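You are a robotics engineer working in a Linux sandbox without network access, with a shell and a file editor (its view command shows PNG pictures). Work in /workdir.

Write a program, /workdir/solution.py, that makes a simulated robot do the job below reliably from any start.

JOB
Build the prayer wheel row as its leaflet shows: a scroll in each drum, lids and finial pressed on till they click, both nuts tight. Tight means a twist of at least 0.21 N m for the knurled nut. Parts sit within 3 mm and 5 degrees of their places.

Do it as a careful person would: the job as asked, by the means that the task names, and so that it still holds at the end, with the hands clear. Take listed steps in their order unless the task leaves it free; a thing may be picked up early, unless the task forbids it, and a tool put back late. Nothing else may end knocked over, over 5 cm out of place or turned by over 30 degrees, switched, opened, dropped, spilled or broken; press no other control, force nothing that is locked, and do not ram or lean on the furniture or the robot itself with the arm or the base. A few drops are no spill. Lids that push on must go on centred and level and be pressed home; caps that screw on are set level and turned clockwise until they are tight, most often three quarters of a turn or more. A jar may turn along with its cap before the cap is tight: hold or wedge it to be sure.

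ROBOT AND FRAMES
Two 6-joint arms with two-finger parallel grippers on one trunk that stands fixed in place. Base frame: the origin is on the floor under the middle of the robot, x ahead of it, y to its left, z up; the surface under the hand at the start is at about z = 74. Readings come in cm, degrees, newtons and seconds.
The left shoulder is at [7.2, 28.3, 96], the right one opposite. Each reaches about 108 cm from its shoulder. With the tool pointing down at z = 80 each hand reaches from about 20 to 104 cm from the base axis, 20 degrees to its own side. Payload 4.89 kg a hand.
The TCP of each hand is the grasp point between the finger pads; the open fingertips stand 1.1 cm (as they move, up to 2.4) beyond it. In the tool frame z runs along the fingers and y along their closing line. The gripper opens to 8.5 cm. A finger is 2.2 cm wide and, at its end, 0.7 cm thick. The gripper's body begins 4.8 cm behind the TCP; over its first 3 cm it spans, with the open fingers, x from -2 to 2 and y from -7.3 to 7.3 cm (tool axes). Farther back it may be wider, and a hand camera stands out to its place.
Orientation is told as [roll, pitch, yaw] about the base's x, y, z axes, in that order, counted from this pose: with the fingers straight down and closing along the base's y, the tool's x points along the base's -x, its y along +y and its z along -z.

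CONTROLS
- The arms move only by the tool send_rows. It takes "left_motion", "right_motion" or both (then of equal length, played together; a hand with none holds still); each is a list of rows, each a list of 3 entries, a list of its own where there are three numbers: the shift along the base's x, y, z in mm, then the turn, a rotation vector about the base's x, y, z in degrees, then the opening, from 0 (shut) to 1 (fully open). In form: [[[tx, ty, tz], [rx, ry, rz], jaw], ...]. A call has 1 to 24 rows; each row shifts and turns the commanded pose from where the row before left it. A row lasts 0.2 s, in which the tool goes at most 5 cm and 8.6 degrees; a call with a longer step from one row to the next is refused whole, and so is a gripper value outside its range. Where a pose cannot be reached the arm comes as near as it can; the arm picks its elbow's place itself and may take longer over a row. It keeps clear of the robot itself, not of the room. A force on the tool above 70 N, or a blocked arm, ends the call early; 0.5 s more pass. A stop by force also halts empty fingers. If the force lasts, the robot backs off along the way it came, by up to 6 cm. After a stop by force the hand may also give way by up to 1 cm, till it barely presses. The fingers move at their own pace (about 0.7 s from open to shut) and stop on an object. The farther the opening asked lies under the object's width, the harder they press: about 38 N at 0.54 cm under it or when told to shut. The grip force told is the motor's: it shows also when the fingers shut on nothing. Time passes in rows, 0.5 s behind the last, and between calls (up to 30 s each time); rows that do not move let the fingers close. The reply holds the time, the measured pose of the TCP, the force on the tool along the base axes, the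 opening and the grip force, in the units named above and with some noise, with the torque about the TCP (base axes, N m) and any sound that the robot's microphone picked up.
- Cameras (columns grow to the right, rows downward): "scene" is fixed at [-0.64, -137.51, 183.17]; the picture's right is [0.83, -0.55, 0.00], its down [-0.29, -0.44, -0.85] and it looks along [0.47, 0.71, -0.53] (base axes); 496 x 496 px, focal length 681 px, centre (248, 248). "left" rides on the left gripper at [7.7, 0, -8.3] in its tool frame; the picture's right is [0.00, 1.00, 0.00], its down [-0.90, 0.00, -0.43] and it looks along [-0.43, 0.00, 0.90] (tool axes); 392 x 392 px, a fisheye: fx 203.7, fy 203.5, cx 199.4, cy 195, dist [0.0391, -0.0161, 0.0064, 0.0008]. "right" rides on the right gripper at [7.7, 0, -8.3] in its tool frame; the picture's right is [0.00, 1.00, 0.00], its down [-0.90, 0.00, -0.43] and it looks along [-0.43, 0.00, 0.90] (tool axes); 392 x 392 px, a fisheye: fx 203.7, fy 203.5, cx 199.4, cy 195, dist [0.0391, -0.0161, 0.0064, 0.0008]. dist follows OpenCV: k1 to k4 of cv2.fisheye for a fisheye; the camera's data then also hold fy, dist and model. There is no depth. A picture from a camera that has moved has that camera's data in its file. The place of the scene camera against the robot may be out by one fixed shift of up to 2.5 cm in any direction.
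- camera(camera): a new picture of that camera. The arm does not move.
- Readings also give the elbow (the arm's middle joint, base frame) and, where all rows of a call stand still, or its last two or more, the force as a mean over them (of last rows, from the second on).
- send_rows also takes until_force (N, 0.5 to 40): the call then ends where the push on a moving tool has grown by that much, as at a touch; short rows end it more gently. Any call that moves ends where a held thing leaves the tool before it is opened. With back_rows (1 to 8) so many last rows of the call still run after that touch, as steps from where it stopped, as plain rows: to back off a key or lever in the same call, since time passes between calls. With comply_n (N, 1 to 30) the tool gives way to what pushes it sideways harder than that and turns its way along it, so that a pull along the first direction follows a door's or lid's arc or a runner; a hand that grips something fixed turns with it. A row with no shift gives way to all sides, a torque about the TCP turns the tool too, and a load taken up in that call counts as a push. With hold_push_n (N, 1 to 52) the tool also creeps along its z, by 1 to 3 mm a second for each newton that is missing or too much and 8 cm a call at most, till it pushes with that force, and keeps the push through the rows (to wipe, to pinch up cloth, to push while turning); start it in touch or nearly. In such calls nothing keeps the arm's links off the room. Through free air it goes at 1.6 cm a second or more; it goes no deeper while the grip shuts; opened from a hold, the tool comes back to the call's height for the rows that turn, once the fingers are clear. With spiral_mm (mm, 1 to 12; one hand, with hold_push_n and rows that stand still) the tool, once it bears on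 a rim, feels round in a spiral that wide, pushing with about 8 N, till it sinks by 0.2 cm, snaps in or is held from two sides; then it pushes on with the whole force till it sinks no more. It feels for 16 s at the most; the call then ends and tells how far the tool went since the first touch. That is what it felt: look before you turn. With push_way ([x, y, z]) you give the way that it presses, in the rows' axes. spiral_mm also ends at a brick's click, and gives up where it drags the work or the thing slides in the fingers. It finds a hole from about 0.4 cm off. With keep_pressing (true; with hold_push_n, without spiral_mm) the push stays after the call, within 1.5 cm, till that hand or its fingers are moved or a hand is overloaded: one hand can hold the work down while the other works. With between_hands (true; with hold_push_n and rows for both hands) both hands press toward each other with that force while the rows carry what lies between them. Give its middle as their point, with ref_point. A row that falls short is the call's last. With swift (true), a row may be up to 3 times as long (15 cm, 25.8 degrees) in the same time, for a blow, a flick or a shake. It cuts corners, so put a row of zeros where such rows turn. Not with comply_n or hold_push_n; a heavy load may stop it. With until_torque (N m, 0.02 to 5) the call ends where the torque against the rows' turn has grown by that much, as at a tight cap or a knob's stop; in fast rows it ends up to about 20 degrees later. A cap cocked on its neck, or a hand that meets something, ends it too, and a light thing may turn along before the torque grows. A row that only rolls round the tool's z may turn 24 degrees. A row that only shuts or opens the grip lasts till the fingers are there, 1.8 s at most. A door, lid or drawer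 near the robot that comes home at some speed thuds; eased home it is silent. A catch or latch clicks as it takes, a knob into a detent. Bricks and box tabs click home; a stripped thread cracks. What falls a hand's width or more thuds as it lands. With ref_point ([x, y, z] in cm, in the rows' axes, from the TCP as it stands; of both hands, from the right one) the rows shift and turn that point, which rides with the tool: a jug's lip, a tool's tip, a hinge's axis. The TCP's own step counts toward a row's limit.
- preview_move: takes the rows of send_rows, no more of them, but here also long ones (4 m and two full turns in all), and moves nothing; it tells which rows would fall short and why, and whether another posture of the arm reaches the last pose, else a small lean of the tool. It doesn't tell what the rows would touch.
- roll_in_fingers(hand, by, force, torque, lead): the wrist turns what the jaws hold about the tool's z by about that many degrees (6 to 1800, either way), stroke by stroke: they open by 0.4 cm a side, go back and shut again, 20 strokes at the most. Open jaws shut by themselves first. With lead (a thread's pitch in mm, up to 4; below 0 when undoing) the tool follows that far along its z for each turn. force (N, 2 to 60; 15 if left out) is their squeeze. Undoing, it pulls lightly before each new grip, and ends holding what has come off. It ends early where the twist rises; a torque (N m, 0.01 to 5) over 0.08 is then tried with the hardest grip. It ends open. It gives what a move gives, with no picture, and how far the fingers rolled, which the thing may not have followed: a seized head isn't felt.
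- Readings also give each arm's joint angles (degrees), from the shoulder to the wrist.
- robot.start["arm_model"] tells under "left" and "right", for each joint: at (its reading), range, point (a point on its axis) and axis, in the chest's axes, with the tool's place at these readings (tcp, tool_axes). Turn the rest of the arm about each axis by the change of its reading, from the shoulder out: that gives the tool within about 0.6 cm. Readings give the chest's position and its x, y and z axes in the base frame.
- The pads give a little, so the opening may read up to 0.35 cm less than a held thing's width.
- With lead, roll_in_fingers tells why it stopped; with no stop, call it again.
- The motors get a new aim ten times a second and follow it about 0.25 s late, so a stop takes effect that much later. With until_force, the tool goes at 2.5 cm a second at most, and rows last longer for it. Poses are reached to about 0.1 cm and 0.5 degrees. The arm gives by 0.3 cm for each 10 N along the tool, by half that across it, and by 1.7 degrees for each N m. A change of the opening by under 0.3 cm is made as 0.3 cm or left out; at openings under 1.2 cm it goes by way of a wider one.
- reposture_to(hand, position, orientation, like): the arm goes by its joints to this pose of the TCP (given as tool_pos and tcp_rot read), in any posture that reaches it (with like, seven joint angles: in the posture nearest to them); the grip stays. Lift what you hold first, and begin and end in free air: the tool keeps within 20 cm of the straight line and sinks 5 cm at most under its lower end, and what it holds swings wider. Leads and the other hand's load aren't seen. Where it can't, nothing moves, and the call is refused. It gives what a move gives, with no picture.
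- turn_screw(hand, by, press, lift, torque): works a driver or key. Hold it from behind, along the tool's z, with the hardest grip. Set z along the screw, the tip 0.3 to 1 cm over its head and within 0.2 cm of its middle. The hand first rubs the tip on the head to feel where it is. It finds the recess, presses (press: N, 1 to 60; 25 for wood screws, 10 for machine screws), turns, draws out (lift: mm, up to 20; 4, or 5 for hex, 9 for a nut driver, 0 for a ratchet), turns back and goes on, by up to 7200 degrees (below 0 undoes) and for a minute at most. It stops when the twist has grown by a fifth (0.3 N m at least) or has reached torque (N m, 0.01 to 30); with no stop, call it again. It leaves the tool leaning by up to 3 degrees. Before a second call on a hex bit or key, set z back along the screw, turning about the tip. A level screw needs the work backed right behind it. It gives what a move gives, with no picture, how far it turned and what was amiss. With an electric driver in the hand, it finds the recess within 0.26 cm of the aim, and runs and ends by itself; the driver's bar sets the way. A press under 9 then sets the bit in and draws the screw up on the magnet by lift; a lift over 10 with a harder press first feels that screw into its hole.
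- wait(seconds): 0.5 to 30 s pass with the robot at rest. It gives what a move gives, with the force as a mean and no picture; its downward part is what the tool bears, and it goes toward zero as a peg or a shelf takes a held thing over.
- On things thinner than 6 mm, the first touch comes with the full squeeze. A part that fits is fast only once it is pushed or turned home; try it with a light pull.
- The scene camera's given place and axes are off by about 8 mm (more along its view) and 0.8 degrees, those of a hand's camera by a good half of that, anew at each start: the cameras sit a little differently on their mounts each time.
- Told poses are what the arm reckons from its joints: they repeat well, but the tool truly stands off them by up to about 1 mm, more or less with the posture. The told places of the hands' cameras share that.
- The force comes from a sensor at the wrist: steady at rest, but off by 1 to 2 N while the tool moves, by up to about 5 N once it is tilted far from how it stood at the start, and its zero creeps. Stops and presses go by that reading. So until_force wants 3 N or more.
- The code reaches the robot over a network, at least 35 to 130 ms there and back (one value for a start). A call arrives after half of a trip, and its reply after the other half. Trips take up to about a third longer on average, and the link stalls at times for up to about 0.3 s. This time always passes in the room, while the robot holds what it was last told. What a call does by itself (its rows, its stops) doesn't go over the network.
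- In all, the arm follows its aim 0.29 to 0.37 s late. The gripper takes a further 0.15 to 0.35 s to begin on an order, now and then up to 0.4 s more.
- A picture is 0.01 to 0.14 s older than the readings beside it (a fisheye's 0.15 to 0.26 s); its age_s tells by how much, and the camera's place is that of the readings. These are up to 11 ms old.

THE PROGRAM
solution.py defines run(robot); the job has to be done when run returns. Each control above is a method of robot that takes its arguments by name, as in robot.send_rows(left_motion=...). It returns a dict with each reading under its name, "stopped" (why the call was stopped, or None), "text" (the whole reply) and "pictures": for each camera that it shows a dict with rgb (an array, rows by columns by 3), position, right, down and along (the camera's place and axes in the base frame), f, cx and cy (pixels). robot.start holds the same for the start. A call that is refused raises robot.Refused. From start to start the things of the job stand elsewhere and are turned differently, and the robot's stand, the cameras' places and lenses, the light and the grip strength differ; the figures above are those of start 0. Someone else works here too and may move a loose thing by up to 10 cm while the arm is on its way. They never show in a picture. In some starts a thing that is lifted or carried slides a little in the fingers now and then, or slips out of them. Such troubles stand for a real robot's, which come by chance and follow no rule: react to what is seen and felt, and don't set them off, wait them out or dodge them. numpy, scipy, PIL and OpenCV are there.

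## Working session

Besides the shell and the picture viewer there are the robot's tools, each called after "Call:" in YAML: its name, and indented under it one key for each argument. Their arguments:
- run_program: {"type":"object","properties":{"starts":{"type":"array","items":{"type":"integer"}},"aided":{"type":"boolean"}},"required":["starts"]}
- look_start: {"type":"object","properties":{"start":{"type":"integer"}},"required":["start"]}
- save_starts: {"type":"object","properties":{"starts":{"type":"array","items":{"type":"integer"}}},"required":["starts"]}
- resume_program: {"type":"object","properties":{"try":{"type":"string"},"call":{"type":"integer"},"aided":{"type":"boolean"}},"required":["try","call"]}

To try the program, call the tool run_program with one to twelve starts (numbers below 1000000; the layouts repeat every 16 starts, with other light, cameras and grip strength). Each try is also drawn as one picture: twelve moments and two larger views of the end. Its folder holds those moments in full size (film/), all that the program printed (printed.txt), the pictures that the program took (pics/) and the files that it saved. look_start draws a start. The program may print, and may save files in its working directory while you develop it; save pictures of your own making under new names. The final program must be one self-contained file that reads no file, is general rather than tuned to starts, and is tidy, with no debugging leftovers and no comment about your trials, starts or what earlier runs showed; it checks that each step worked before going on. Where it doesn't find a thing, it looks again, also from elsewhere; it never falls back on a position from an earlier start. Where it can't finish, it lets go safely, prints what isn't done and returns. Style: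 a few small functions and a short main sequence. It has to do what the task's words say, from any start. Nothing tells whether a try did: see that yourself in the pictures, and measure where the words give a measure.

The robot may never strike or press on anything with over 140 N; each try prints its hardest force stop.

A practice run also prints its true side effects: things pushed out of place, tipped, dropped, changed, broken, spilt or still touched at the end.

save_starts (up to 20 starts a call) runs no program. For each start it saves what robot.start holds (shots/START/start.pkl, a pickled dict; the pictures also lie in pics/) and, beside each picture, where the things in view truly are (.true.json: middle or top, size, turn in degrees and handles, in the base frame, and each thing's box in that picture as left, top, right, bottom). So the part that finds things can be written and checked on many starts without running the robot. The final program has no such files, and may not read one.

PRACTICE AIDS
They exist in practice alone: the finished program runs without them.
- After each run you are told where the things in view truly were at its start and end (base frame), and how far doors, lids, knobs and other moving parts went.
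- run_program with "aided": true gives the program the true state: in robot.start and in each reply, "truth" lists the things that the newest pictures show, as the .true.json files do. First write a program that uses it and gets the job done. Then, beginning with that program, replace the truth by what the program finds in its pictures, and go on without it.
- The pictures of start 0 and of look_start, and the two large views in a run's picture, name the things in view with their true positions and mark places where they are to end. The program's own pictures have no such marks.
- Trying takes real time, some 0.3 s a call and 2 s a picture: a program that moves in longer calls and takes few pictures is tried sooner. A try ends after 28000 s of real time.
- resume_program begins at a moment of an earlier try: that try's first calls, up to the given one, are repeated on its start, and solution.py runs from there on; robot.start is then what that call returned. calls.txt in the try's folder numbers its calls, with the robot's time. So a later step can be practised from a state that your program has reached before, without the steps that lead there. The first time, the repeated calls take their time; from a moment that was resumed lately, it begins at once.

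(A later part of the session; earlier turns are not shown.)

```bash
cd /workdir && cat src/10_head.py src/15_parts.py src/17_steps.py
```

```text
"""Builds the prayer wheel row in the order of its leaflet.

Lengths are in cm and angles in degrees.  A pose is a 4 x 4 matrix in the base frame; a part's own
frame has its origin under its middle, z along its bore and x along its length.
"""
import copy
import itertools
from contextlib import suppress
from dataclasses import dataclass, replace
from functools import cache, cached_property

import cv2
import numpy as np
from scipy.ndimage import binary_erosion
from scipy.optimize import least_squares
from scipy.spatial import cKDTree
from scipy.spatial.distance import cdist
from scipy.spatial.transform import Rotation

TABLE = 74.0
X, Y, Z = np.eye(3)
DOWN = np.diag([-1.0, 1.0, -1.0])
STILL = ((0, 0, 0), (0, 0, 0))
CAMERA = (7.7, 0, -8.3)  # in the tool frame


class Trouble(Exception):
    """A step did not work."""


# ---------------------------------------------------------------- geometry

def norm(v):
    return np.linalg.norm(v, axis=-1)


def unit(v):
    return v / (norm(v)[..., None] + 1e-12)


def spin(axis, degrees):
    return Rotation.from_rotvec(axis * degrees, degrees=True).as_matrix()


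def pose_at(point, turn=np.eye(3)):
    pose = np.eye(4)
    pose[:3, :3], pose[:3, 3] = turn, point
    return pose


def shifted(pose, shift):
    return pose_at(pose[:3, 3] + shift, pose[:3, :3])


def apply(pose, points):
    return np.asarray(points) @ pose[:3, :3].T + pose[:3, 3]


def difference(start, end):
    """The shift and the rotation vector from one pose to another."""
    turn = Rotation.from_matrix(end[:3, :3] @ start[:3, :3].T)
    return end[:3, 3] - start[:3, 3], turn.as_rotvec(degrees=True)


def heading(v):
    return np.degrees(np.arctan2(v[1], v[0]))


def tool_turn(yaw, pitch=0, roll=0):
    """The fingers straight down, pitched about their closing line, rolled across it, and yawed."""
    return spin(Z, yaw) @ spin(X, roll) @ spin(Y, pitch) @ DOWN


def fingertips(opening):
    """How far the fingertips stand beyond the TCP."""
    return 2.35 - 1.25 * (max(opening - 2, 0) / 6.5) ** 2


def hand_balls(opening):
    """Balls (x, y, z, radius) in the tool frame that stand for the gripper and its camera."""
    y, z = opening / 2, fingertips(opening)
    finger = [(x, y + 0.35, z - back, 0.45) for x in (-0.7, 0, 0.7) for back in (0.45, 1.1, 1.8, 2.5)]
    for side in (-1, 1):
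        finger += [(0.5 * side, y + 0.9, z - 3.7, 0.9), (0.5 * side, y + 2.3, z - 5.1, 1.0),
                   (side, y + 0.9, z - 5.2, 1.0), (0.5 * side, y / 2 + 4, -5.5, 1.2),
                   (0.5 * side, 5.8, -7.0, 1.2), (0, 2.4 + side, -7.0, 2.1)]
    body = [(0, 0, -7, 2.1), (0, 0, -11.5, 4.2), (0, 0, -15, 4.2), (0, 0, -19, 4.2),
            (-5, 0, -12.5, 2.8), (8.4, 0, -9.7, 2.8)]
    return np.vstack([finger, np.multiply(finger, (1, -1, 1, 1)), body])




# ---------------------------------------------------------------- the kit

def line_edges(ends, spacing=0.3):
    """Rows of (point, tangent) along straight lines."""
    rows = [np.zeros((0, 6))]
    for a, b in ends:
        count = int(np.clip(norm(b - a) / spacing, 1, 40))
        shares = (np.arange(count)[:, None] + 0.5) / count
        rows.append(np.hstack([a + shares * (b - a), np.tile(unit(b - a), (count, 1))]))
    return np.vstack(rows)


def circle(radius, height, at=0):
    """Rows of (point, tangent) round a level circle."""
    angles = np.linspace(0, 2 * np.pi, int(10 + 16 * radius), endpoint=False)
    out = np.column_stack([np.cos(angles), np.sin(angles), 0 * angles])
    return np.hstack([radius * out + (at, 0, height), np.cross(Z, out)])


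def bounding_box(rims):
    points = np.vstack(rims)[:, :3]
    return np.array([points.min(0), points.max(0)])


class Turned:
    """A solid of revolution, given by (radius, height) pairs, standing at some x."""

    def __init__(self, *profile, at=0):
        self.radii, self.heights = np.array(profile, float).T
        self.foot = X * at
        self.rims = [circle(radius, height, at) for radius, height in profile]
        self.box = bounding_box(self.rims)

    def moved(self, along, up):
        return Turned(*zip(self.radii, self.heights + up), at=self.foot[0] + along)

    def contains(self, points, margin):
        radius = np.interp(points[..., 2], self.heights, self.radii, -9, -9)
        return norm((points - self.foot)[..., :2]) < radius + margin

    def edges(self, eye):
        eye, ends = eye - self.foot, []
        for (r0, h0), (r1, h1) in itertools.pairwise(zip(self.radii, self.heights)):
            cosine = (r0 + (r1 - r0) / (h1 - h0) * (eye[2] - h0)) / (norm(eye[:2]) + 1e-6)
            if abs(cosine) < 1:
                for angle in np.arctan2(eye[1], eye[0]) + np.arccos(cosine) * np.array([1, -1]):
                    out = np.array([np.cos(angle), np.sin(angle), 0])
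                    ends.append((self.foot + r0 * out + h0 * Z, self.foot + r1 * out + h1 * Z))
        return np.vstack(self.rims + [line_edges(ends)])


class Block:
    """A solid with rectangular sections, given by (half length, half width, height)."""

    def __init__(self, *sections):
        self.lengths, self.widths, self.heights = np.array(sections, float).T
        corners = np.array(sections)[:, None] * [(1, 1, 1), (-1, 1, 1), (-1, -1, 1), (1, -1, 1)]
        self.rims = [line_edges(zip(rim, np.roll(rim, 1, 0))) for rim in corners]
        self.box = bounding_box(self.rims)
        self.ribs = line_edges(zip(corners[:-1].reshape(-1, 3), corners[1:].reshape(-1, 3)))

    def moved(self, along, up):
        return Block(*zip(self.lengths, self.widths, self.heights + up))

    def contains(self, points, margin):
        x, y, z = np.moveaxis(points, -1, 0)
        length, width = (np.interp(z, self.heights, half, -9, -9) for half in (self.lengths, self.widths))
        return (np.abs(x) < length + margin) & (np.abs(y) < width + margin)

    def edges(self, eye):
        return np.vstack(self.rims + [self.ribs])


@dataclass(eq=False)
class Kind:
    """A kind of part: its looks, and the tilts at which it rests on the table, the usual one first."""
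    name: str
    count: int
    colour: str
    solids: list
    marks: list
    tilts: tuple = (0,)
    likeness: float = 0.52

    @cached_property
    def hull(self):
        return np.vstack([rim[:, :3] for solid in self.solids for rim in solid.rims])

    @cached_property
    def skin(self):
        """Points all over the surface."""
        points = [self.hull]
        for solid in self.solids:
            cells = np.stack(np.meshgrid(*(np.linspace(a, b, int((b - a) / 0.4) + 2) for a, b in solid.box.T)), -1)
            inside = solid.contains(cells, 0.01)
            points.append(cells[inside & ~binary_erosion(inside)])
        return np.vstack(points)

    @cached_property
    def size(self):
        """Half length, half width and height."""
        return np.abs(self.hull).max(0)

    @property
    def round(self):
        return isinstance(self.solids[0], Turned)

    @cached_property
    def waist(self):
        """The point of the axis where it is widest."""
        radii = norm(self.hull[:, :2])
        return Z * self.hull[radii > radii.max() - 0.01, 2].mean()

    def yaws(self, tilted, spacing):
        """The ways it can face at a tilt, as far as they look different."""
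        return range(0, 360 if tilted % 180 else 1 if self.round else 180, spacing)

    def resting(self, point, yaw, tilted):
        """A thing of this kind on the table, with its middle over a point."""
        turn = spin(Z, yaw) @ spin(Y, tilted)
        x, y, _ = turn @ self.solids[0].box.mean(0)
        return Thing(self, pose_at((point[0] - x, point[1] - y, TABLE - min(0, *self.hull @ turn[2])), turn))

    def joined(self, part, along, up):
        return replace(self, solids=self.solids + [solid.moved(along, up) for solid in part.solids])


@dataclass(eq=False)
class Thing:
    kind: Kind
    pose: np.ndarray

    @property
    def point(self):
        return self.pose[:3, 3]

    @cached_property
    def middle(self):
        return apply(self.pose, self.kind.solids[0].box.mean(0))

    @property
    def tilt(self):
        return round(np.degrees(np.arccos(np.clip(self.pose[2, 2], -1, 1))))

    def meets(self, others):
        return any(other.contains(self.middle, 0.7) or self.contains(other.middle, 0.7)
                   or norm(other.middle - self.middle) < 2.2 for other in others)

    def own(self, points):
        return (points - self.point) @ self.pose[:3, :3]

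    def contains(self, points, margin=0):
        return np.any([solid.contains(self.own(points), margin) for solid in self.kind.solids], 0)

    def hides(self, points, eye):
        """Which of the points lie behind this thing or inside it."""
        starts, rays = self.own(points), unit(self.own(eye) - self.own(points))
        hidden = np.zeros(len(points), bool)
        for solid in self.kind.solids:
            bounds = (solid.box[:, None] - starts) / (rays + 1e-9)
            enter, leave = np.maximum(bounds.min(0).max(1), 0.12), bounds.max(0).min(1)
            hit = enter < leave
            if hit.any():
                along = np.linspace(enter[hit], leave[hit], 20)[..., None]
                hidden[hit] |= solid.contains(starts[hit] + rays[hit] * along, -0.02).any(0)
        return hidden

    def edges(self, eye):
        """Points and tangents of the edges that show from the eye."""
        rows = np.vstack([solid.edges(self.own(eye)) for solid in self.kind.solids] + self.kind.marks)
        points, tangents = apply(self.pose, rows[:, :3]), rows[:, 3:] @ self.pose[:3, :3].T
        shown = ~self.hides(points, eye)
        return points[shown], tangents[shown]


INNER, OUTER = (0, 7.0, -7.0), (12.8, -12.8)

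BASE = Kind("base", 1, "dark", [Block((14.9, 4.17, 1.15), (14.9, 4.17, 2.39))]
            + [Turned((0.29, 2.4), (0.29, 12.0), at=x) for x in INNER]
            + [Turned((0.29, 2.4), (0.29, 13.6), at=x) for x in OUTER], [], likeness=0.3)
CLEAT = Kind("cleat", 4, "wood", [Block((2.25, 1.9, 0), (2.25, 1.9, 1.15))], [])
LEAFLET = Kind("leaflet", 1, "white", [Block((21.3, 11, 0), (21.3, 0.2, 28))], [], likeness=0.3)
COLLAR = Kind("collar", 3, "gold", [Turned((1.35, 0), (1.35, 0.68), (1.1, 1.18))],
              [circle(0.33, 0), circle(0.33, 1.18)], (0, 90, 180))
DRUM = Kind("drum", 3, "red", [Turned((2.32, 0), (2.48, 0.12), (2.48, 5.18))],
            [circle(0.33, 0)] * 4 + [circle(2.3, 5.18)], (0, 90, 180), likeness=0.42)
SCROLL = Kind("scroll", 3, "gold", [Turned((1.78, 0), (1.78, 3.78))], [circle(0.4, 0), circle(0.4, 3.78)], (0, 90))
LID = Kind("lid", 3, "gold", [Turned((2.2, 0), (2.2, 0.68), (2.58, 0.7), (2.58, 0.85), (0.86, 1.53), (0.86, 2.6),
                                     (0.77, 2.75))], [circle(1.95, 0), circle(0.33, 2.75)], (0, 131, 180))
POST = Kind("post", 2, "red", [Turned((1.3, 0), (1.3, 1), (1.07, 1.2), (1.07, 7.8), (1.3, 8), (1.3, 9))],
            [circle(0.33, 0), circle(1.18, 2.45), circle(1.25, 7.25), circle(0.33, 9)], (0, 90))
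BEAM = Kind("beam", 1, "red", [Block((14.8, 1.4, 0), (14.8, 1.4, 1.4))], [circle(0.32, 1.4, x) for x in INNER + OUTER])
NUT = Kind("nut", 2, "gold", [Turned((1.4, 0), (1.4, 1.05), (0.72, 1.45), (0.42, 2.25), (0.1, 2.5))],
           [circle(0.3, 0)], (0, 90, 131))
ROOF = Kind("roof", 1, "red", [Block((10.28, 3.3, 0), (10.28, 3.3, 0.76), (7, 0.8, 2.33), (7, 0.8, 3.3)),
                               Turned((0.3, 3.3), (0.3, 4.4))], [], likeness=0.4)
FINIAL = Kind("finial", 1, "gold", [Turned((0.77, 0), (0.87, 0.15), (0.87, 1.15), (0.45, 1.45), (0.72, 1.92),
                                           (0.35, 2.3), (0.47, 2.6), (0.02, 3.5))], [], (100, 0))
KIT = (BEAM, ROOF, DRUM, POST, LID, SCROLL, COLLAR, NUT, FINIAL)


@dataclass(eq=False)
class Step:
    """A step of the leaflet.  Heights are those of the part's foot over the table."""
    kind: Kind
    places: tuple   # along the base
    tip: float      # where it meets the rod, pegs or pin
    stop: float     # how far down the hand takes it
    seat: float     # where it ends
    width: float    # between the pads
    bite: float     # how near to its foot the fingertips come
    jaw: float = 0  # the opening asked for to grip it
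    leans: tuple = (0, 8, 16, 24, 32)  # of the hand that puts it on, the best first
    press: float = 0  # how far over its foot the fingertips press it home, if it clicks


STEPS = (Step(COLLAR, INNER, 12.2, 6.2, 2.4, 2.7, 0.17),
         Step(DRUM, INNER, 12.2, 3.6, 3.6, 4.95, 3.2, jaw=0.5),
         Step(SCROLL, INNER, 12.2, 6.6, 4.2, 3.55, 2.6, jaw=0.37),
         Step(LID, INNER, 12.2, 8.5, 8.2, 1.8, 1.7, press=1.7),
         Step(POST, OUTER, 13.8, 2.4, 2.4, 2.5, 6.15),
         Step(BEAM, (0,), 13.8, 11.4, 11.4, 2.8, 0.27),
         Step(NUT, OUTER, 13.8, 13.4, 12.8, 2.7, 0.2, leans=(0,)),
         Step(ROOF, (0,), 13.6, 12.8, 12.8, 1.6, 2.55),
         Step(FINIAL, (0,), 17.2, 16.7, 16.1, 1.7, -0.35, leans=(72, 80, 64), press=3.5))
```

```bash
cd /workdir && cat src/20_view.py src/30_find.py src/50_arm.py
```

```text
# ---------------------------------------------------------------- pictures

class View:
    """A hand camera's picture, with the mount's error (shift and rotation vector) taken out."""

    def __init__(self, picture, tool, opening, mount):
        self.picture, self.tool, self.opening = picture, tool, opening
        self.rgb = picture["rgb"]
        self.focal = np.array([picture["f"], picture["fy"]])
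        self.centre = np.array([picture["cx"], picture["cy"]])
        self.aim(mount)

    def aim(self, mount):
        axes = np.array([self.picture[key] for key in ("right", "down", "along")]).T
        self.eye = self.picture["position"] + axes @ mount[:3]
        self.axes = axes @ Rotation.from_rotvec(mount[3:6]).as_matrix()

    def lens(self, angle):
        return np.polyval([*self.picture["dist"][::-1], 1], np.minimum(angle, 1.4) ** 2)

    def pixel(self, points):
        q = (points - self.eye) @ self.axes
        radius = norm(q[..., :2]) + 1e-9
        angle = np.arctan2(radius, q[..., 2])
        return self.centre + self.focal * q[..., :2] * (angle * self.lens(angle) / radius)[..., None]

    def ground(self, pixels, height=TABLE):
        q = (pixels - self.centre) / self.focal
        angle = radius = norm(q)[..., None] + 1e-9
        for _ in range(5):
            angle = radius / self.lens(angle)
        ray = np.concatenate([q / radius * np.sin(angle), np.cos(angle)], -1) @ self.axes.T
        return self.eye + ray * (height - self.eye[2]) / np.minimum(ray[..., 2:], -1e-3)

    @cached_property
    def clear(self):
        """A mask of the picture without its dark corners, its border and the gripper."""
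        mask = cv2.circle(np.zeros(self.rgb.shape[:2], np.uint8), np.int32(self.centre), 224, 1, -1)
        mask[[0, -1]] = mask[:, [0, -1]] = mask[int(self.centre[1]) + 135:] = 0
        y, z = self.opening / 2, fingertips(self.opening)
        for corners in ([(1.1, y, z), (1.1, y + 0.75, z), (1.1, y, z - 3.8), (1.4, y + 1.6, z - 3.8)],
                        [(1.4, y, z - 3.8), (1.4, y + 2.8, z - 3.8), (2, 0.5, -6), (2, 7.3, -6), (1.4, 11, -4)]):
            for side in (-1, 1):
                points = np.vstack([np.multiply(corners, (x, side, 1)) for x in (-1, 1)])
                cv2.fillConvexPoly(mask, cv2.convexHull(np.int32(self.pixel(apply(self.tool, points)) + 0.5)), 0)
        return cv2.erode(mask, np.ones((5, 5))) > 0

    def shows(self, pixels):
        u, v = np.moveaxis(np.clip(pixels + 0.5, 0, len(self.clear) - 1).astype(int), -1, 0)
        return self.clear[v, u]

    @cached_property
    def lab(self):
        return cv2.GaussianBlur(cv2.cvtColor(self.rgb.astype(np.float32) / 255, cv2.COLOR_RGB2Lab), (0, 0), 0.7)

    @cached_property
    def relief(self):
        """The picture's edges, as they stand out from their surroundings."""
        contrast = norm(np.dstack(np.gradient(self.lab, axis=(0, 1))))
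        contrast /= contrast + 4
        return (contrast - cv2.GaussianBlur(contrast, (0, 0), 4)) * self.clear

    @cached_property
    def colours(self):
        """How far each pixel is of each colour, judged against the table's wood."""
        level = np.log(self.rgb.astype(np.float32) + 8)
        tints = level @ np.array([(1, -1, 0), (0, 1, -1), (1 / 3, 1 / 3, 1 / 3)], np.float32).T
        near = tints[10:228:3, 30:360:3].reshape(-1, 3)
        near = near[near[:, 0] + near[:, 1] > 0.3]
        counts, (reds, yellows) = np.histogramdd(near[:, :2], 60, [(-0.2, 1)] * 2)
        row, column = np.unravel_index(cv2.GaussianBlur(counts, (0, 0), 1).argmax(), counts.shape)
        wood = np.median(near[norm(near[:, :2] - (reds[row] + 0.01, yellows[column] + 0.01)) < 0.06], 0)
        red, yellow, light = np.moveaxis(tints - wood, -1, 0)
        _, patches, stats, _ = cv2.connectedComponentsWithStats(np.uint8(light > 0.3))
        glint = (patches > 0) & (stats[patches, cv2.CC_STAT_AREA] < 2000) & (red < -0.05)
        grades = dict(
            wood=(0.09 - np.hypot(red, yellow)) / 0.04,
            red=(red - 0.2 * yellow - 0.18) / 0.12,
            gold=np.max([np.minimum(yellow - 0.2, yellow - 1.3 * red - 0.1) / 0.2,
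                         np.minimum(-red - 0.1, yellow - 0.8 * red - 0.02) / 0.1, glint - 0.5], 0),
            dark=np.min([-light - 1.5 * yellow - 0.38, 0.1 - light, 0.35 - red], 0) / 0.12,
            white=np.min([-red - 0.1, -yellow - 0.15, light + 0.3], 0) / 0.1)
        return {name: cv2.morphologyEx(np.float32(np.clip(grade + 0.5, 0, 1)), cv2.MORPH_CLOSE, np.ones((3, 3)))
                for name, grade in grades.items()}


def sample(image, pixels, method=cv2.INTER_LINEAR):
    pixels = pixels.astype(np.float32)
    return cv2.remap(image, pixels[..., 0], pixels[..., 1], method)


def level_grid(low, high, cell, height=TABLE):
    x, y = np.meshgrid(np.arange(low[0], high[0], cell), np.arange(low[1], high[1], cell))
    return np.stack([x, y, np.full_like(x, height)], -1)


def grain(view, grid):
    """The table's wood grain, laid flat on the grid; zero where something else shows."""
    light = sample(view.rgb, view.pixel(grid), cv2.INTER_CUBIC).astype(np.float32).sum(2)
    level = np.log(light + 10)
    fine = cv2.GaussianBlur(level, (0, 0), 1.8) - cv2.GaussianBlur(level, (0, 0), 5)
    other = (np.abs(fine) > 0.08) | (light < 0.5 * np.median(light[light > 30])) | (light > 740)
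    return fine * (cv2.dilate(other.astype(np.uint8), np.ones((9, 9))) == 0)


def match_grain(first, second, reach, half=24):
    """Yields (row, column, shift) for patches of one grain picture that are found in the other."""
    places = range(half + reach, len(first) - half - reach, 32)
    for row, column in itertools.product(places, places):
        patch = first[row - half:row + half + 1, column - half:column + half + 1]
        wide = half + reach
        around = second[row - wide:row + wide + 1, column - wide:column + wide + 1]
        if (patch == 0).mean() > 0.05 or (around == 0).mean() > 0.2:
            continue
        likeness = cv2.matchTemplate(around, patch, cv2.TM_CCOEFF_NORMED)
        _, best, _, (u, v) = cv2.minMaxLoc(likeness)
        if best > 0.45 and 0 < min(u, v) and max(u, v) < 2 * reach:
            tops = [(a - c) / (2 * (a - 2 * b + c) - 1e-9)
                    for a, b, c in (likeness[v, u - 1:u + 2], likeness[v - 1:v + 2, u])]
            yield row, column, np.array([u - reach + tops[0], v - reach + tops[1], 0])


def find_mount(views, middle):
    """The camera mount's error, such that the wood grain agrees between the views, and in how many places."""
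    mount, cell = np.zeros(6), 0.1
    grid = level_grid(middle[:2] - 22, middle[:2] + 22, cell)
    for reach in (28, 8, 4):
        grains, pairs = [grain(view, grid) for view in views], []
        for i, j in itertools.combinations(range(len(views)), 2):
            found = [(grid[r, c], grid[r, c] + cell * shift)
                     for r, c, shift in match_grain(grains[i], grains[j], reach)]
            if found:
                here, there = np.swapaxes(found, 0, 1)
                pairs.append((views[i], views[i].pixel(here), views[j], views[j].pixel(there)))

        def misfit(trial):
            for view in views:
                view.aim(trial)
            gaps = [(a.ground(p) - b.ground(q))[:, :2].ravel() for a, p, b, q in pairs]
            return np.concatenate(gaps + [trial * (0.03, 0.03, 0.03, 2, 2, 2)])

        mount = least_squares(misfit, mount, loss="soft_l1", f_scale=0.004 * reach).x
        agrees = np.abs(misfit(mount)) < 0.05
    return mount, agrees.sum() if agrees.mean() > 0.3 else 0




# ---------------------------------------------------------------- finding things

ON_TABLE = np.eye(6)[[0, 1, 5]]


def twisted(thing, twist):
    """The thing shifted by the first half of the twist and turned about its middle by the second."""
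    turn = Rotation.from_rotvec(twist[3:]).as_matrix()
    return Thing(thing.kind, pose_at(thing.middle + twist[:3], turn) @ shifted(thing.pose, -thing.middle))


def facing(views, point, most=8):
    """The views that show a point, nearest first."""
    shown = [view for view in views if view.shows(view.pixel(point))]
    return sorted(shown, key=lambda view: norm(view.eye - point))[:most]


class Edges:
    """A thing's edge points in one view: pixels, normals, and how the pixels follow each freedom."""

    def __init__(self, thing, view, others, freedoms):
        points, tangents = thing.edges(view.eye)
        shown = view.shows(view.pixel(points))
        for other in others:
            shown &= ~other.hides(points, view.eye)
        points, tangents = points[shown], tangents[shown]
        self.view, self.pixels = view, view.pixel(points)
        self.normals = unit(view.pixel(points + 0.02 * tangents) - self.pixels)[:, ::-1] * (1, -1)
        ways = [f[:3] + np.cross(f[3:], points - thing.middle) for f in freedoms]
        self.follow = np.stack([view.pixel(points + 1e-3 * way) - self.pixels for way in ways], 1) / 1e-3

    def contrast(self, shifts):
        """The change of colour across each point, for several shifts of it."""
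        places, half = self.pixels[:, None] + shifts, self.normals[:, None] / 2
        change = np.subtract(*(sample(self.view.lab, places + side, cv2.INTER_CUBIC) for side in (half, -half)))
        return np.sqrt(np.einsum("ijk,ijk->ij", change, change))


def edges_in(views, thing, others, freedoms):
    return [edges for edges in (Edges(thing, view, others, freedoms) for view in views) if len(edges.pixels)]


def search(thing, views, spans, others, freedoms=ON_TABLE):
    """The thing at the best of a grid of twists within the spans."""
    count = (41, 21, 11)[np.count_nonzero(spans) - 1]
    tries = np.array(list(itertools.product(*(np.linspace(-span, span, count if span else 1) for span in spans))))
    scores = -1e-3 * norm(tries)
    for edges in edges_in(views, thing, others, freedoms):
        for some in np.array_split(np.arange(len(tries)), count):
            contrast = edges.contrast(tries[some] @ edges.follow)
            scores[some] += np.sum(contrast / (contrast + 8), 0)
    return twisted(thing, tries[scores.argmax()] @ freedoms)


def fit(thing, views, others, freedoms=ON_TABLE, reaches=(2, 1.5, 1.2), doubt=0.45):
    """The thing, moved so that its edges lie on those in the views, and the share of them that do."""
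    for reach in reaches:
        rows, offsets = [np.zeros((0, len(freedoms) + 2))], np.linspace(-reach, reach, 25)
        for edges in edges_in(views, thing, others, freedoms):
            contrast = edges.contrast(edges.normals[:, None] * offsets[:, None])
            gap, peak = offsets[contrast.argmax(1)], contrast.max(1)
            slope = np.sum(edges.follow * edges.normals[:, None], 2)
            rows.append(np.column_stack([slope, gap, (abs(gap) < reach) * peak / (peak + 4)]))
        rows, change = np.vstack(rows), np.zeros(len(freedoms))
        slopes, gaps, weights = rows[:, :-2], rows[:, -2], rows[:, -1]
        for _ in range(6):
            trust = weights / (1 + ((slopes @ change - gaps) / (0.4 * reach)) ** 2)
            stiffness = slopes.T * trust @ slopes + np.eye(len(change)) / doubt ** 2
            change = np.linalg.solve(stiffness, slopes.T * trust @ gaps)
        thing = twisted(thing, change @ freedoms)
    return thing, trust.sum() / (len(trust) + 5)


def silhouette(thing, view):
    """Masks of a thing's body in a view, as it is and a little wider."""
    mask = np.zeros(view.rgb.shape[:2], np.uint8)
    for rims in itertools.pairwise(thing.kind.solids[0].rims):
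        pixels = view.pixel(apply(thing.pose, np.vstack(rims)[:, :3]))
        cv2.fillConvexPoly(mask, cv2.convexHull(np.round(16 * pixels).astype(np.int32)), 1, shift=4)
    return mask > 0, cv2.dilate(mask, np.ones((5, 5))) > 0


def likeness(thing, views, others):
    """How much more of the thing's colour lies within its outline than just outside, up to 1."""
    inner, outer = [[0]], [[0]]
    for view in views:
        if not any(other.hides(thing.middle[None], view.eye)[0] for other in others):
            (body, wider), colour = silhouette(thing, view), view.colours[thing.kind.colour]
            inner.append(colour[view.clear & body])
            outer.append(colour[view.clear & wider & ~body])
    return np.concatenate(inner).mean() - np.concatenate(outer).mean()


def has_slid(load, before, after):
    """Whether a held thing stands elsewhere in the second of two views from its hand."""
    _, mask = silhouette(Thing(load.kind, before.tool @ load.pose), before)
    match = cv2.matchTemplate(np.pad(after.relief, 20), before.relief * mask, cv2.TM_CCORR)
    return match[19:22, 19:22].max() < 0.85 * match.max()


def settle(thing, views, others):
    """A roughly placed thing on the table, fitted to the views."""
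    if thing.kind.round:
        return fit(search(thing, views, (0.4, 0.4, 0.25) if thing.tilt % 180 else (0.7, 0.7, 0), others), views, others)
    freedoms = np.array([[*thing.pose[:3, 0], 0, 0, 0], [*thing.pose[:3, 1], 0, 0, 0], ON_TABLE[2]])
    across = 0.35 * thing.kind.size[1]
    for spans in ((0, across, 0.05), (4, 0, 0), (0.6, 0.4 * across, 0.04), (0.3, 0.25, 0.015)):
        thing = search(thing, views, spans, others, freedoms)
    return fit(thing, views, others)


def confirm(guesses, views, known, strictness=1.0):
    """The guesses that the views bear out, fitted to them; best first."""
    rated, found = [], []
    for guess in guesses:
        shown, least = facing(views, guess.middle), strictness * guess.kind.likeness
        if likeness(guess, shown, known) > 0.6 * least:
            thing, share = settle(guess, shown, known)
            if share > 0.15 and likeness(thing, shown, known) > least:
                rated.append((share + likeness(thing, shown, known), thing))
    for _, thing in sorted(rated, key=lambda pair: -pair[0]):
        if not thing.meets(known + found):
            found.append(thing)
    return found


def within(outline, point, margin):
    return cv2.pointPolygonTest(outline, (float(point[0]), float(point[1])), True) > margin


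class Survey:
    """What some views show over a stretch of the table."""

    CELL = 0.25

    def __init__(self, views, low, high, outline):
        self.views, self.grid, self.maps = views, level_grid(low, high, self.CELL), {}
        self.outline = self.table_corners() if outline is None else outline

    def map(self, colour, height):
        """For each place at a height, the share of the views that show a colour there."""
        if height not in self.maps:
            points, total, sums = self.grid + Z * height, 1e-7, 0
            for view in self.views:
                pixels = view.pixel(points)
                weight = view.shows(pixels) * (20 / norm(points - view.eye)) ** 3
                sums += sample(np.dstack(list(view.colours.values())), pixels) * weight[..., None]
                total += weight
            self.maps[height] = dict(zip(view.colours, np.float32(np.moveaxis(sums, -1, 0) / total)))
        return self.maps[height][colour]

    def table_corners(self):
        wood = cv2.morphologyEx(np.uint8(self.map("wood", 0) > 0.5), cv2.MORPH_OPEN, np.ones((9, 9)))
        contours, _ = cv2.findContours(wood, cv2.RETR_EXTERNAL, cv2.CHAIN_APPROX_SIMPLE)
        if not contours:
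            raise Trouble("the table does not show")
        columns, rows = cv2.convexHull(max(contours, key=cv2.contourArea))[:, 0].T
        return np.float32(self.grid[rows, columns, :2])

    def guesses(self, kind, tilt, known):
        """Things of a kind, resting at a tilt, where the maps look like their sections; best first."""
        things = [kind.resting((0, 0), yaw, tilt) for yaw in kind.yaws(tilt, 20 if kind.round else 4)]
        body = apply(things[0].pose, np.vstack(kind.solids[0].rims)[:, :3]) - Z * TABLE
        reach = np.ceil(norm(body[:, :2]).max()) + 1
        patch = level_grid((-reach, -reach), (reach + 0.01, reach + 0.01), self.CELL)
        heights = [h for h in (0.8, 2.2, 4.5, 8) if body[:, 2].min() < h < body[:, 2].max()][::2 - kind.round]
        scores = np.zeros((len(things), *self.grid.shape[:2]), np.float32)
        for (score, thing), height in itertools.product(zip(scores, things), heights):
            inside, wider = (thing.contains(patch + Z * height, margin) for margin in (0, 0.7))
            kernel = inside / inside.sum() - 0.7 * (wider & ~inside) / (wider & ~inside).sum()
            score += cv2.filter2D(self.map(kind.colour, height), -1, kernel, borderType=cv2.BORDER_CONSTANT)
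        best = scores.max(0) / len(heights)
        peaks = zip(*np.nonzero((best == cv2.dilate(best, np.ones((13, 13)))) & (best > 0.25)))
        guesses = (Thing(kind, shifted(things[scores[:, r, c].argmax()].pose, self.grid[r, c] - Z * TABLE))
                   for r, c in sorted(peaks, key=lambda peak: -best[peak]))
        return [thing for thing in guesses
                if within(self.outline, thing.middle, min(kind.size[1], 4)) and not thing.meets(known)]

    def find(self, kind, known):
        """The things of a kind that rest in their usual way, apart from the known things; best first."""
        def is_nut(thing):
            views = facing(self.views, thing.middle)
            return settle(Thing(NUT, thing.pose), views, known)[1] > fit(thing, views, known)[1] - 0.05

        found = confirm(self.guesses(kind, kind.tilts[0], known)[:kind.count + 12], self.views, known)
        return [thing for thing in found if kind is not COLLAR or not is_nut(thing)]

    def find_fallen(self, kind, known, strictness):
        """The things of a kind that rest in any way, apart from the known things; best first."""
        places, guesses = [], [guess for tilt in kind.tilts for guess in self.guesses(kind, tilt, known)[:7]]
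        for guess in guesses:
            if kind.round and all(norm((guess.middle - place)[:2]) > 1 for place in places):
                places.append(guess.middle)
        for place, tilt in itertools.product(places, kind.tilts):
            views, span = facing(self.views, place, 4), 0.5 * kind.size[0] + 0.3
            things = [search(kind.resting(place, yaw, tilt), views, (span, span, 0), known)
                      for yaw in kind.yaws(tilt, 15)]
            guesses += sorted(things, key=lambda thing: -likeness(thing, views, known))[:6]
        return confirm(guesses, self.views, known, strictness)
# ---------------------------------------------------------------- arms

class Arm:
    """One arm: its kinematics (elbow up, wrist unflipped), its moves and its camera."""

    UPPER, FORE, OFFSET, WRIST, TOOL = 42.5, 39.2, 13.3, 10.0, 24.2

    def __init__(self, robot, name):
        self.robot, self.name, self.reply = robot, name, robot.start
        self.side = 1 if name == "left" else -1
        self.shoulder = np.add(robot.start["chest position"], robot.start["arm_model"][name]["point"][0])
        self.home = pose_at(self.shoulder + (28, 22 * self.side, 16), DOWN)
        self.mount, self.jaw, self.load, self.lost, self.clicks = np.zeros(6), 1.0, None, False, 0

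    def reading(self, key):
        return self.reply[f"{self.name}_{key}"]

    @property
    def pose(self):
        turn = Rotation.from_euler("xyz", self.reading("tcp_rot"), degrees=True).as_matrix()
        return pose_at(self.reading("tool_pos"), turn @ DOWN)

    def wrist(self, point, axis):
        """The wrist's centre, the axis of the last joint but one, and the elbow's axis."""
        centre = point - self.TOOL * axis
        out = (centre - self.shoulder)[:2]
        angle = np.arctan2(out[1], out[0]) + self.side * np.arcsin(min(1, self.OFFSET / norm(out)))
        across = np.array([-np.sin(angle), np.cos(angle), 0])
        return centre, unit(np.cross(axis, across)), across

    def roll(self, pose):
        """The last joint's angle."""
        _, ahead, _ = self.wrist(pose[:3, 3], pose[:3, 2])
        return np.degrees(np.arctan2(pose[:3, 1] @ ahead, -pose[:3, 0] @ ahead))

    def forearm_end(self, pose):
        centre, ahead, across = self.wrist(pose[:3, 3], pose[:3, 2])
        return centre - self.WRIST * ahead + self.side * self.OFFSET * across

    def spare(self, pose):
        """How much reach is left at a pose."""
        return self.UPPER + self.FORE - norm(self.forearm_end(pose) - self.shoulder)

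    def reaches(self, pose, margin=1):
        """Whether a pose is within reach, within the last joint's range and away from a straight wrist."""
        _, _, across = self.wrist(pose[:3, 3], pose[:3, 2])
        return (0.6 * margin < self.spare(pose) < 52 and abs(self.roll(pose)) < 170 - 5 * margin
                and abs(across @ pose[:3, 2]) < 0.94 - 0.06 * margin)

    def raised(self, pose, height, spare=0.6):
        """The pose at another height, drawn in towards the shoulder as far as the reach asks."""
        pose = shifted(pose, Z * (height - pose[2, 3]))
        while self.spare(pose) < spare:
            pose = shifted(pose, 0.2 * unit((self.shoulder - pose[:3, 3]) * (1, 1, 0)))
        return pose

    def balls(self, pose, opening):
        """Centres and radii of balls that stand for the hand, the wrist and the forearm."""
        centre, ahead, _ = self.wrist(pose[:3, 3], pose[:3, 2])
        knee, end, hand = centre - self.WRIST * ahead, self.forearm_end(pose), hand_balls(opening)
        line = unit(self.shoulder - end)
        span = min(norm(self.shoulder - end), self.UPPER + self.FORE)
        cosine = (self.FORE ** 2 + span ** 2 - self.UPPER ** 2) / (2 * self.FORE * span)
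        elbow = end + self.FORE * (cosine * line + np.sqrt(max(0, 1 - cosine ** 2)) * unit(Z - line[2] * line))
        links = np.vstack([np.linspace(centre, knee, 3), np.linspace(knee, end, 3), np.linspace(end, elbow, 8)])
        return np.vstack([apply(pose, hand[:, :3]), links]), np.r_[hand[:, 3], [5.5] * 7, [4.5] * 7]

    def order(self, control, **arguments):
        """Calls a control that moves this arm; returns why it stopped early, or None."""
        try:
            self.reply = getattr(self.robot, control)(**arguments)
        except self.robot.Refused as refusal:
            raise Trouble(f"{control} was refused ({refusal})") from refusal
        self.clicks += any(sound in str(self.reply.get("heard")) for sound in ("snap", "click"))
        self.lost |= "left the tool" in str(self.reply["stopped"])
        return self.reply["stopped"]

    def play(self, steps, **options):
        """Sends (shift, turn) steps; returns why the arm stopped early, or None."""
        rows = [[[10 * float(v) for v in shift], [float(v) for v in turn], self.jaw] for shift, turn in steps]
        for first in range(0, len(rows), 24):
            if stopped := self.order("send_rows", **{f"{self.name}_motion": rows[first:first + 24]}, **options):
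                return stopped
        return None

    def rest(self, rows, **options):
        return self.play([STILL] * rows, **options)

    @property
    def opening(self):
        return self.reading("opening")

    @property
    def holding(self):
        """Whether the part is still in the fingers; a bare rod keeps them less than 0.9 cm apart."""
        return self.load is not None and not self.lost and self.opening > max(8.5 * self.jaw + 0.2, 0.9)

    @property
    def carried(self):
        return Thing(self.load.kind, self.pose @ self.load.pose)

    def grip(self, jaw):
        self.jaw = jaw
        self.rest(3)

    def lower(self, depth, force):
        """Goes straight down till a touch; returns whether there was one."""
        count = int(np.ceil(depth / 0.25))
        return count > 0 and bool(self.play([(-Z * depth / count, 0 * Z)] * count + [STILL], until_force=force))

    def rise(self, height):
        self.move(self.raised(self.pose, self.pose[2, 3] + height, 0.2), pace=2.5)

    def between(self, start, end, share):
        """A pose on the straight way between two, with the last joint turning within its range."""
        point, axis = ((1 - share) * start[:3, [3, 2]] + share * end[:3, [3, 2]]).T
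        axis = unit(axis)
        _, ahead, _ = self.wrist(point, axis)
        x = spin(axis, (1 - share) * self.roll(start) + share * self.roll(end)) @ -ahead
        return self.raised(pose_at(point, np.column_stack([x, np.cross(axis, x), axis])), point[2], 0.1)

    def way(self, poses, pace):
        """A way through some poses, in steps that fit into rows."""
        way = [poses[0]]
        for start, end in itertools.pairwise(poses):
            for count in itertools.count(int(norm(end[:3, 3] - start[:3, 3]) / pace) + 1, 2):
                part = [self.between(start, end, share) for share in np.linspace(0, 1, count + 1)]
                steps = norm(np.array([difference(a, b) for a, b in itertools.pairwise(part)]))
                if np.all(steps < (4.9, 8.3)):
                    break
            way += part[1:]
        return way

    def move(self, *poses, pace=3.5):
        """Goes through the poses in free air and comes to rest at the last."""
        for _ in range(3):
            way, poses = self.way([self.pose, *poses], pace), poses[-1:]
            if self.play([difference(a, b) for a, b in itertools.pairwise(way)] + [STILL] * 2):
                break
            if norm(self.pose[:3, 3] - way[-1][:3, 3]) < 0.6:
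                return
        if self.load and not self.holding:
            raise Trouble(f"the {self.load.kind.name} has slipped out of the fingers")
        raise Trouble(f"the {self.name} arm was stopped on its way")

    def look(self):
        picture = self.robot.camera(camera=self.name)["pictures"][self.name]
        return View(picture, self.pose, self.opening, self.mount)

    def look_from(self, point, turn):
        self.move(self.raised(pose_at(point, turn), point[2]))
        return self.look()

    def calibrate(self, middle):
        """Finds the camera's true place on the hand from views of the table around a point."""
        views, around = [], ((110, 0, 0), (55, 0, 22), (0, 22, 0), (0, -22, 0), (-55, 0, 22), (-110, 0, 0))
        between = ((-70, 20, 0), (-20, 0, -22), (20, 0, 22), (70, 20, 0))
        for back, turns, enough in ((0, around, 700), (0, between, 400), (10, around, 150)):
            views += [self.look_from(middle + (-back, 0, 21), tool_turn(*turn)) for turn in turns]
            for view in views:
                view.aim(np.zeros(6))
            self.mount, agreement = find_mount(views, middle)
            if agreement > enough:
                return views
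        raise Trouble(f"the {self.name} camera could not be calibrated")
```

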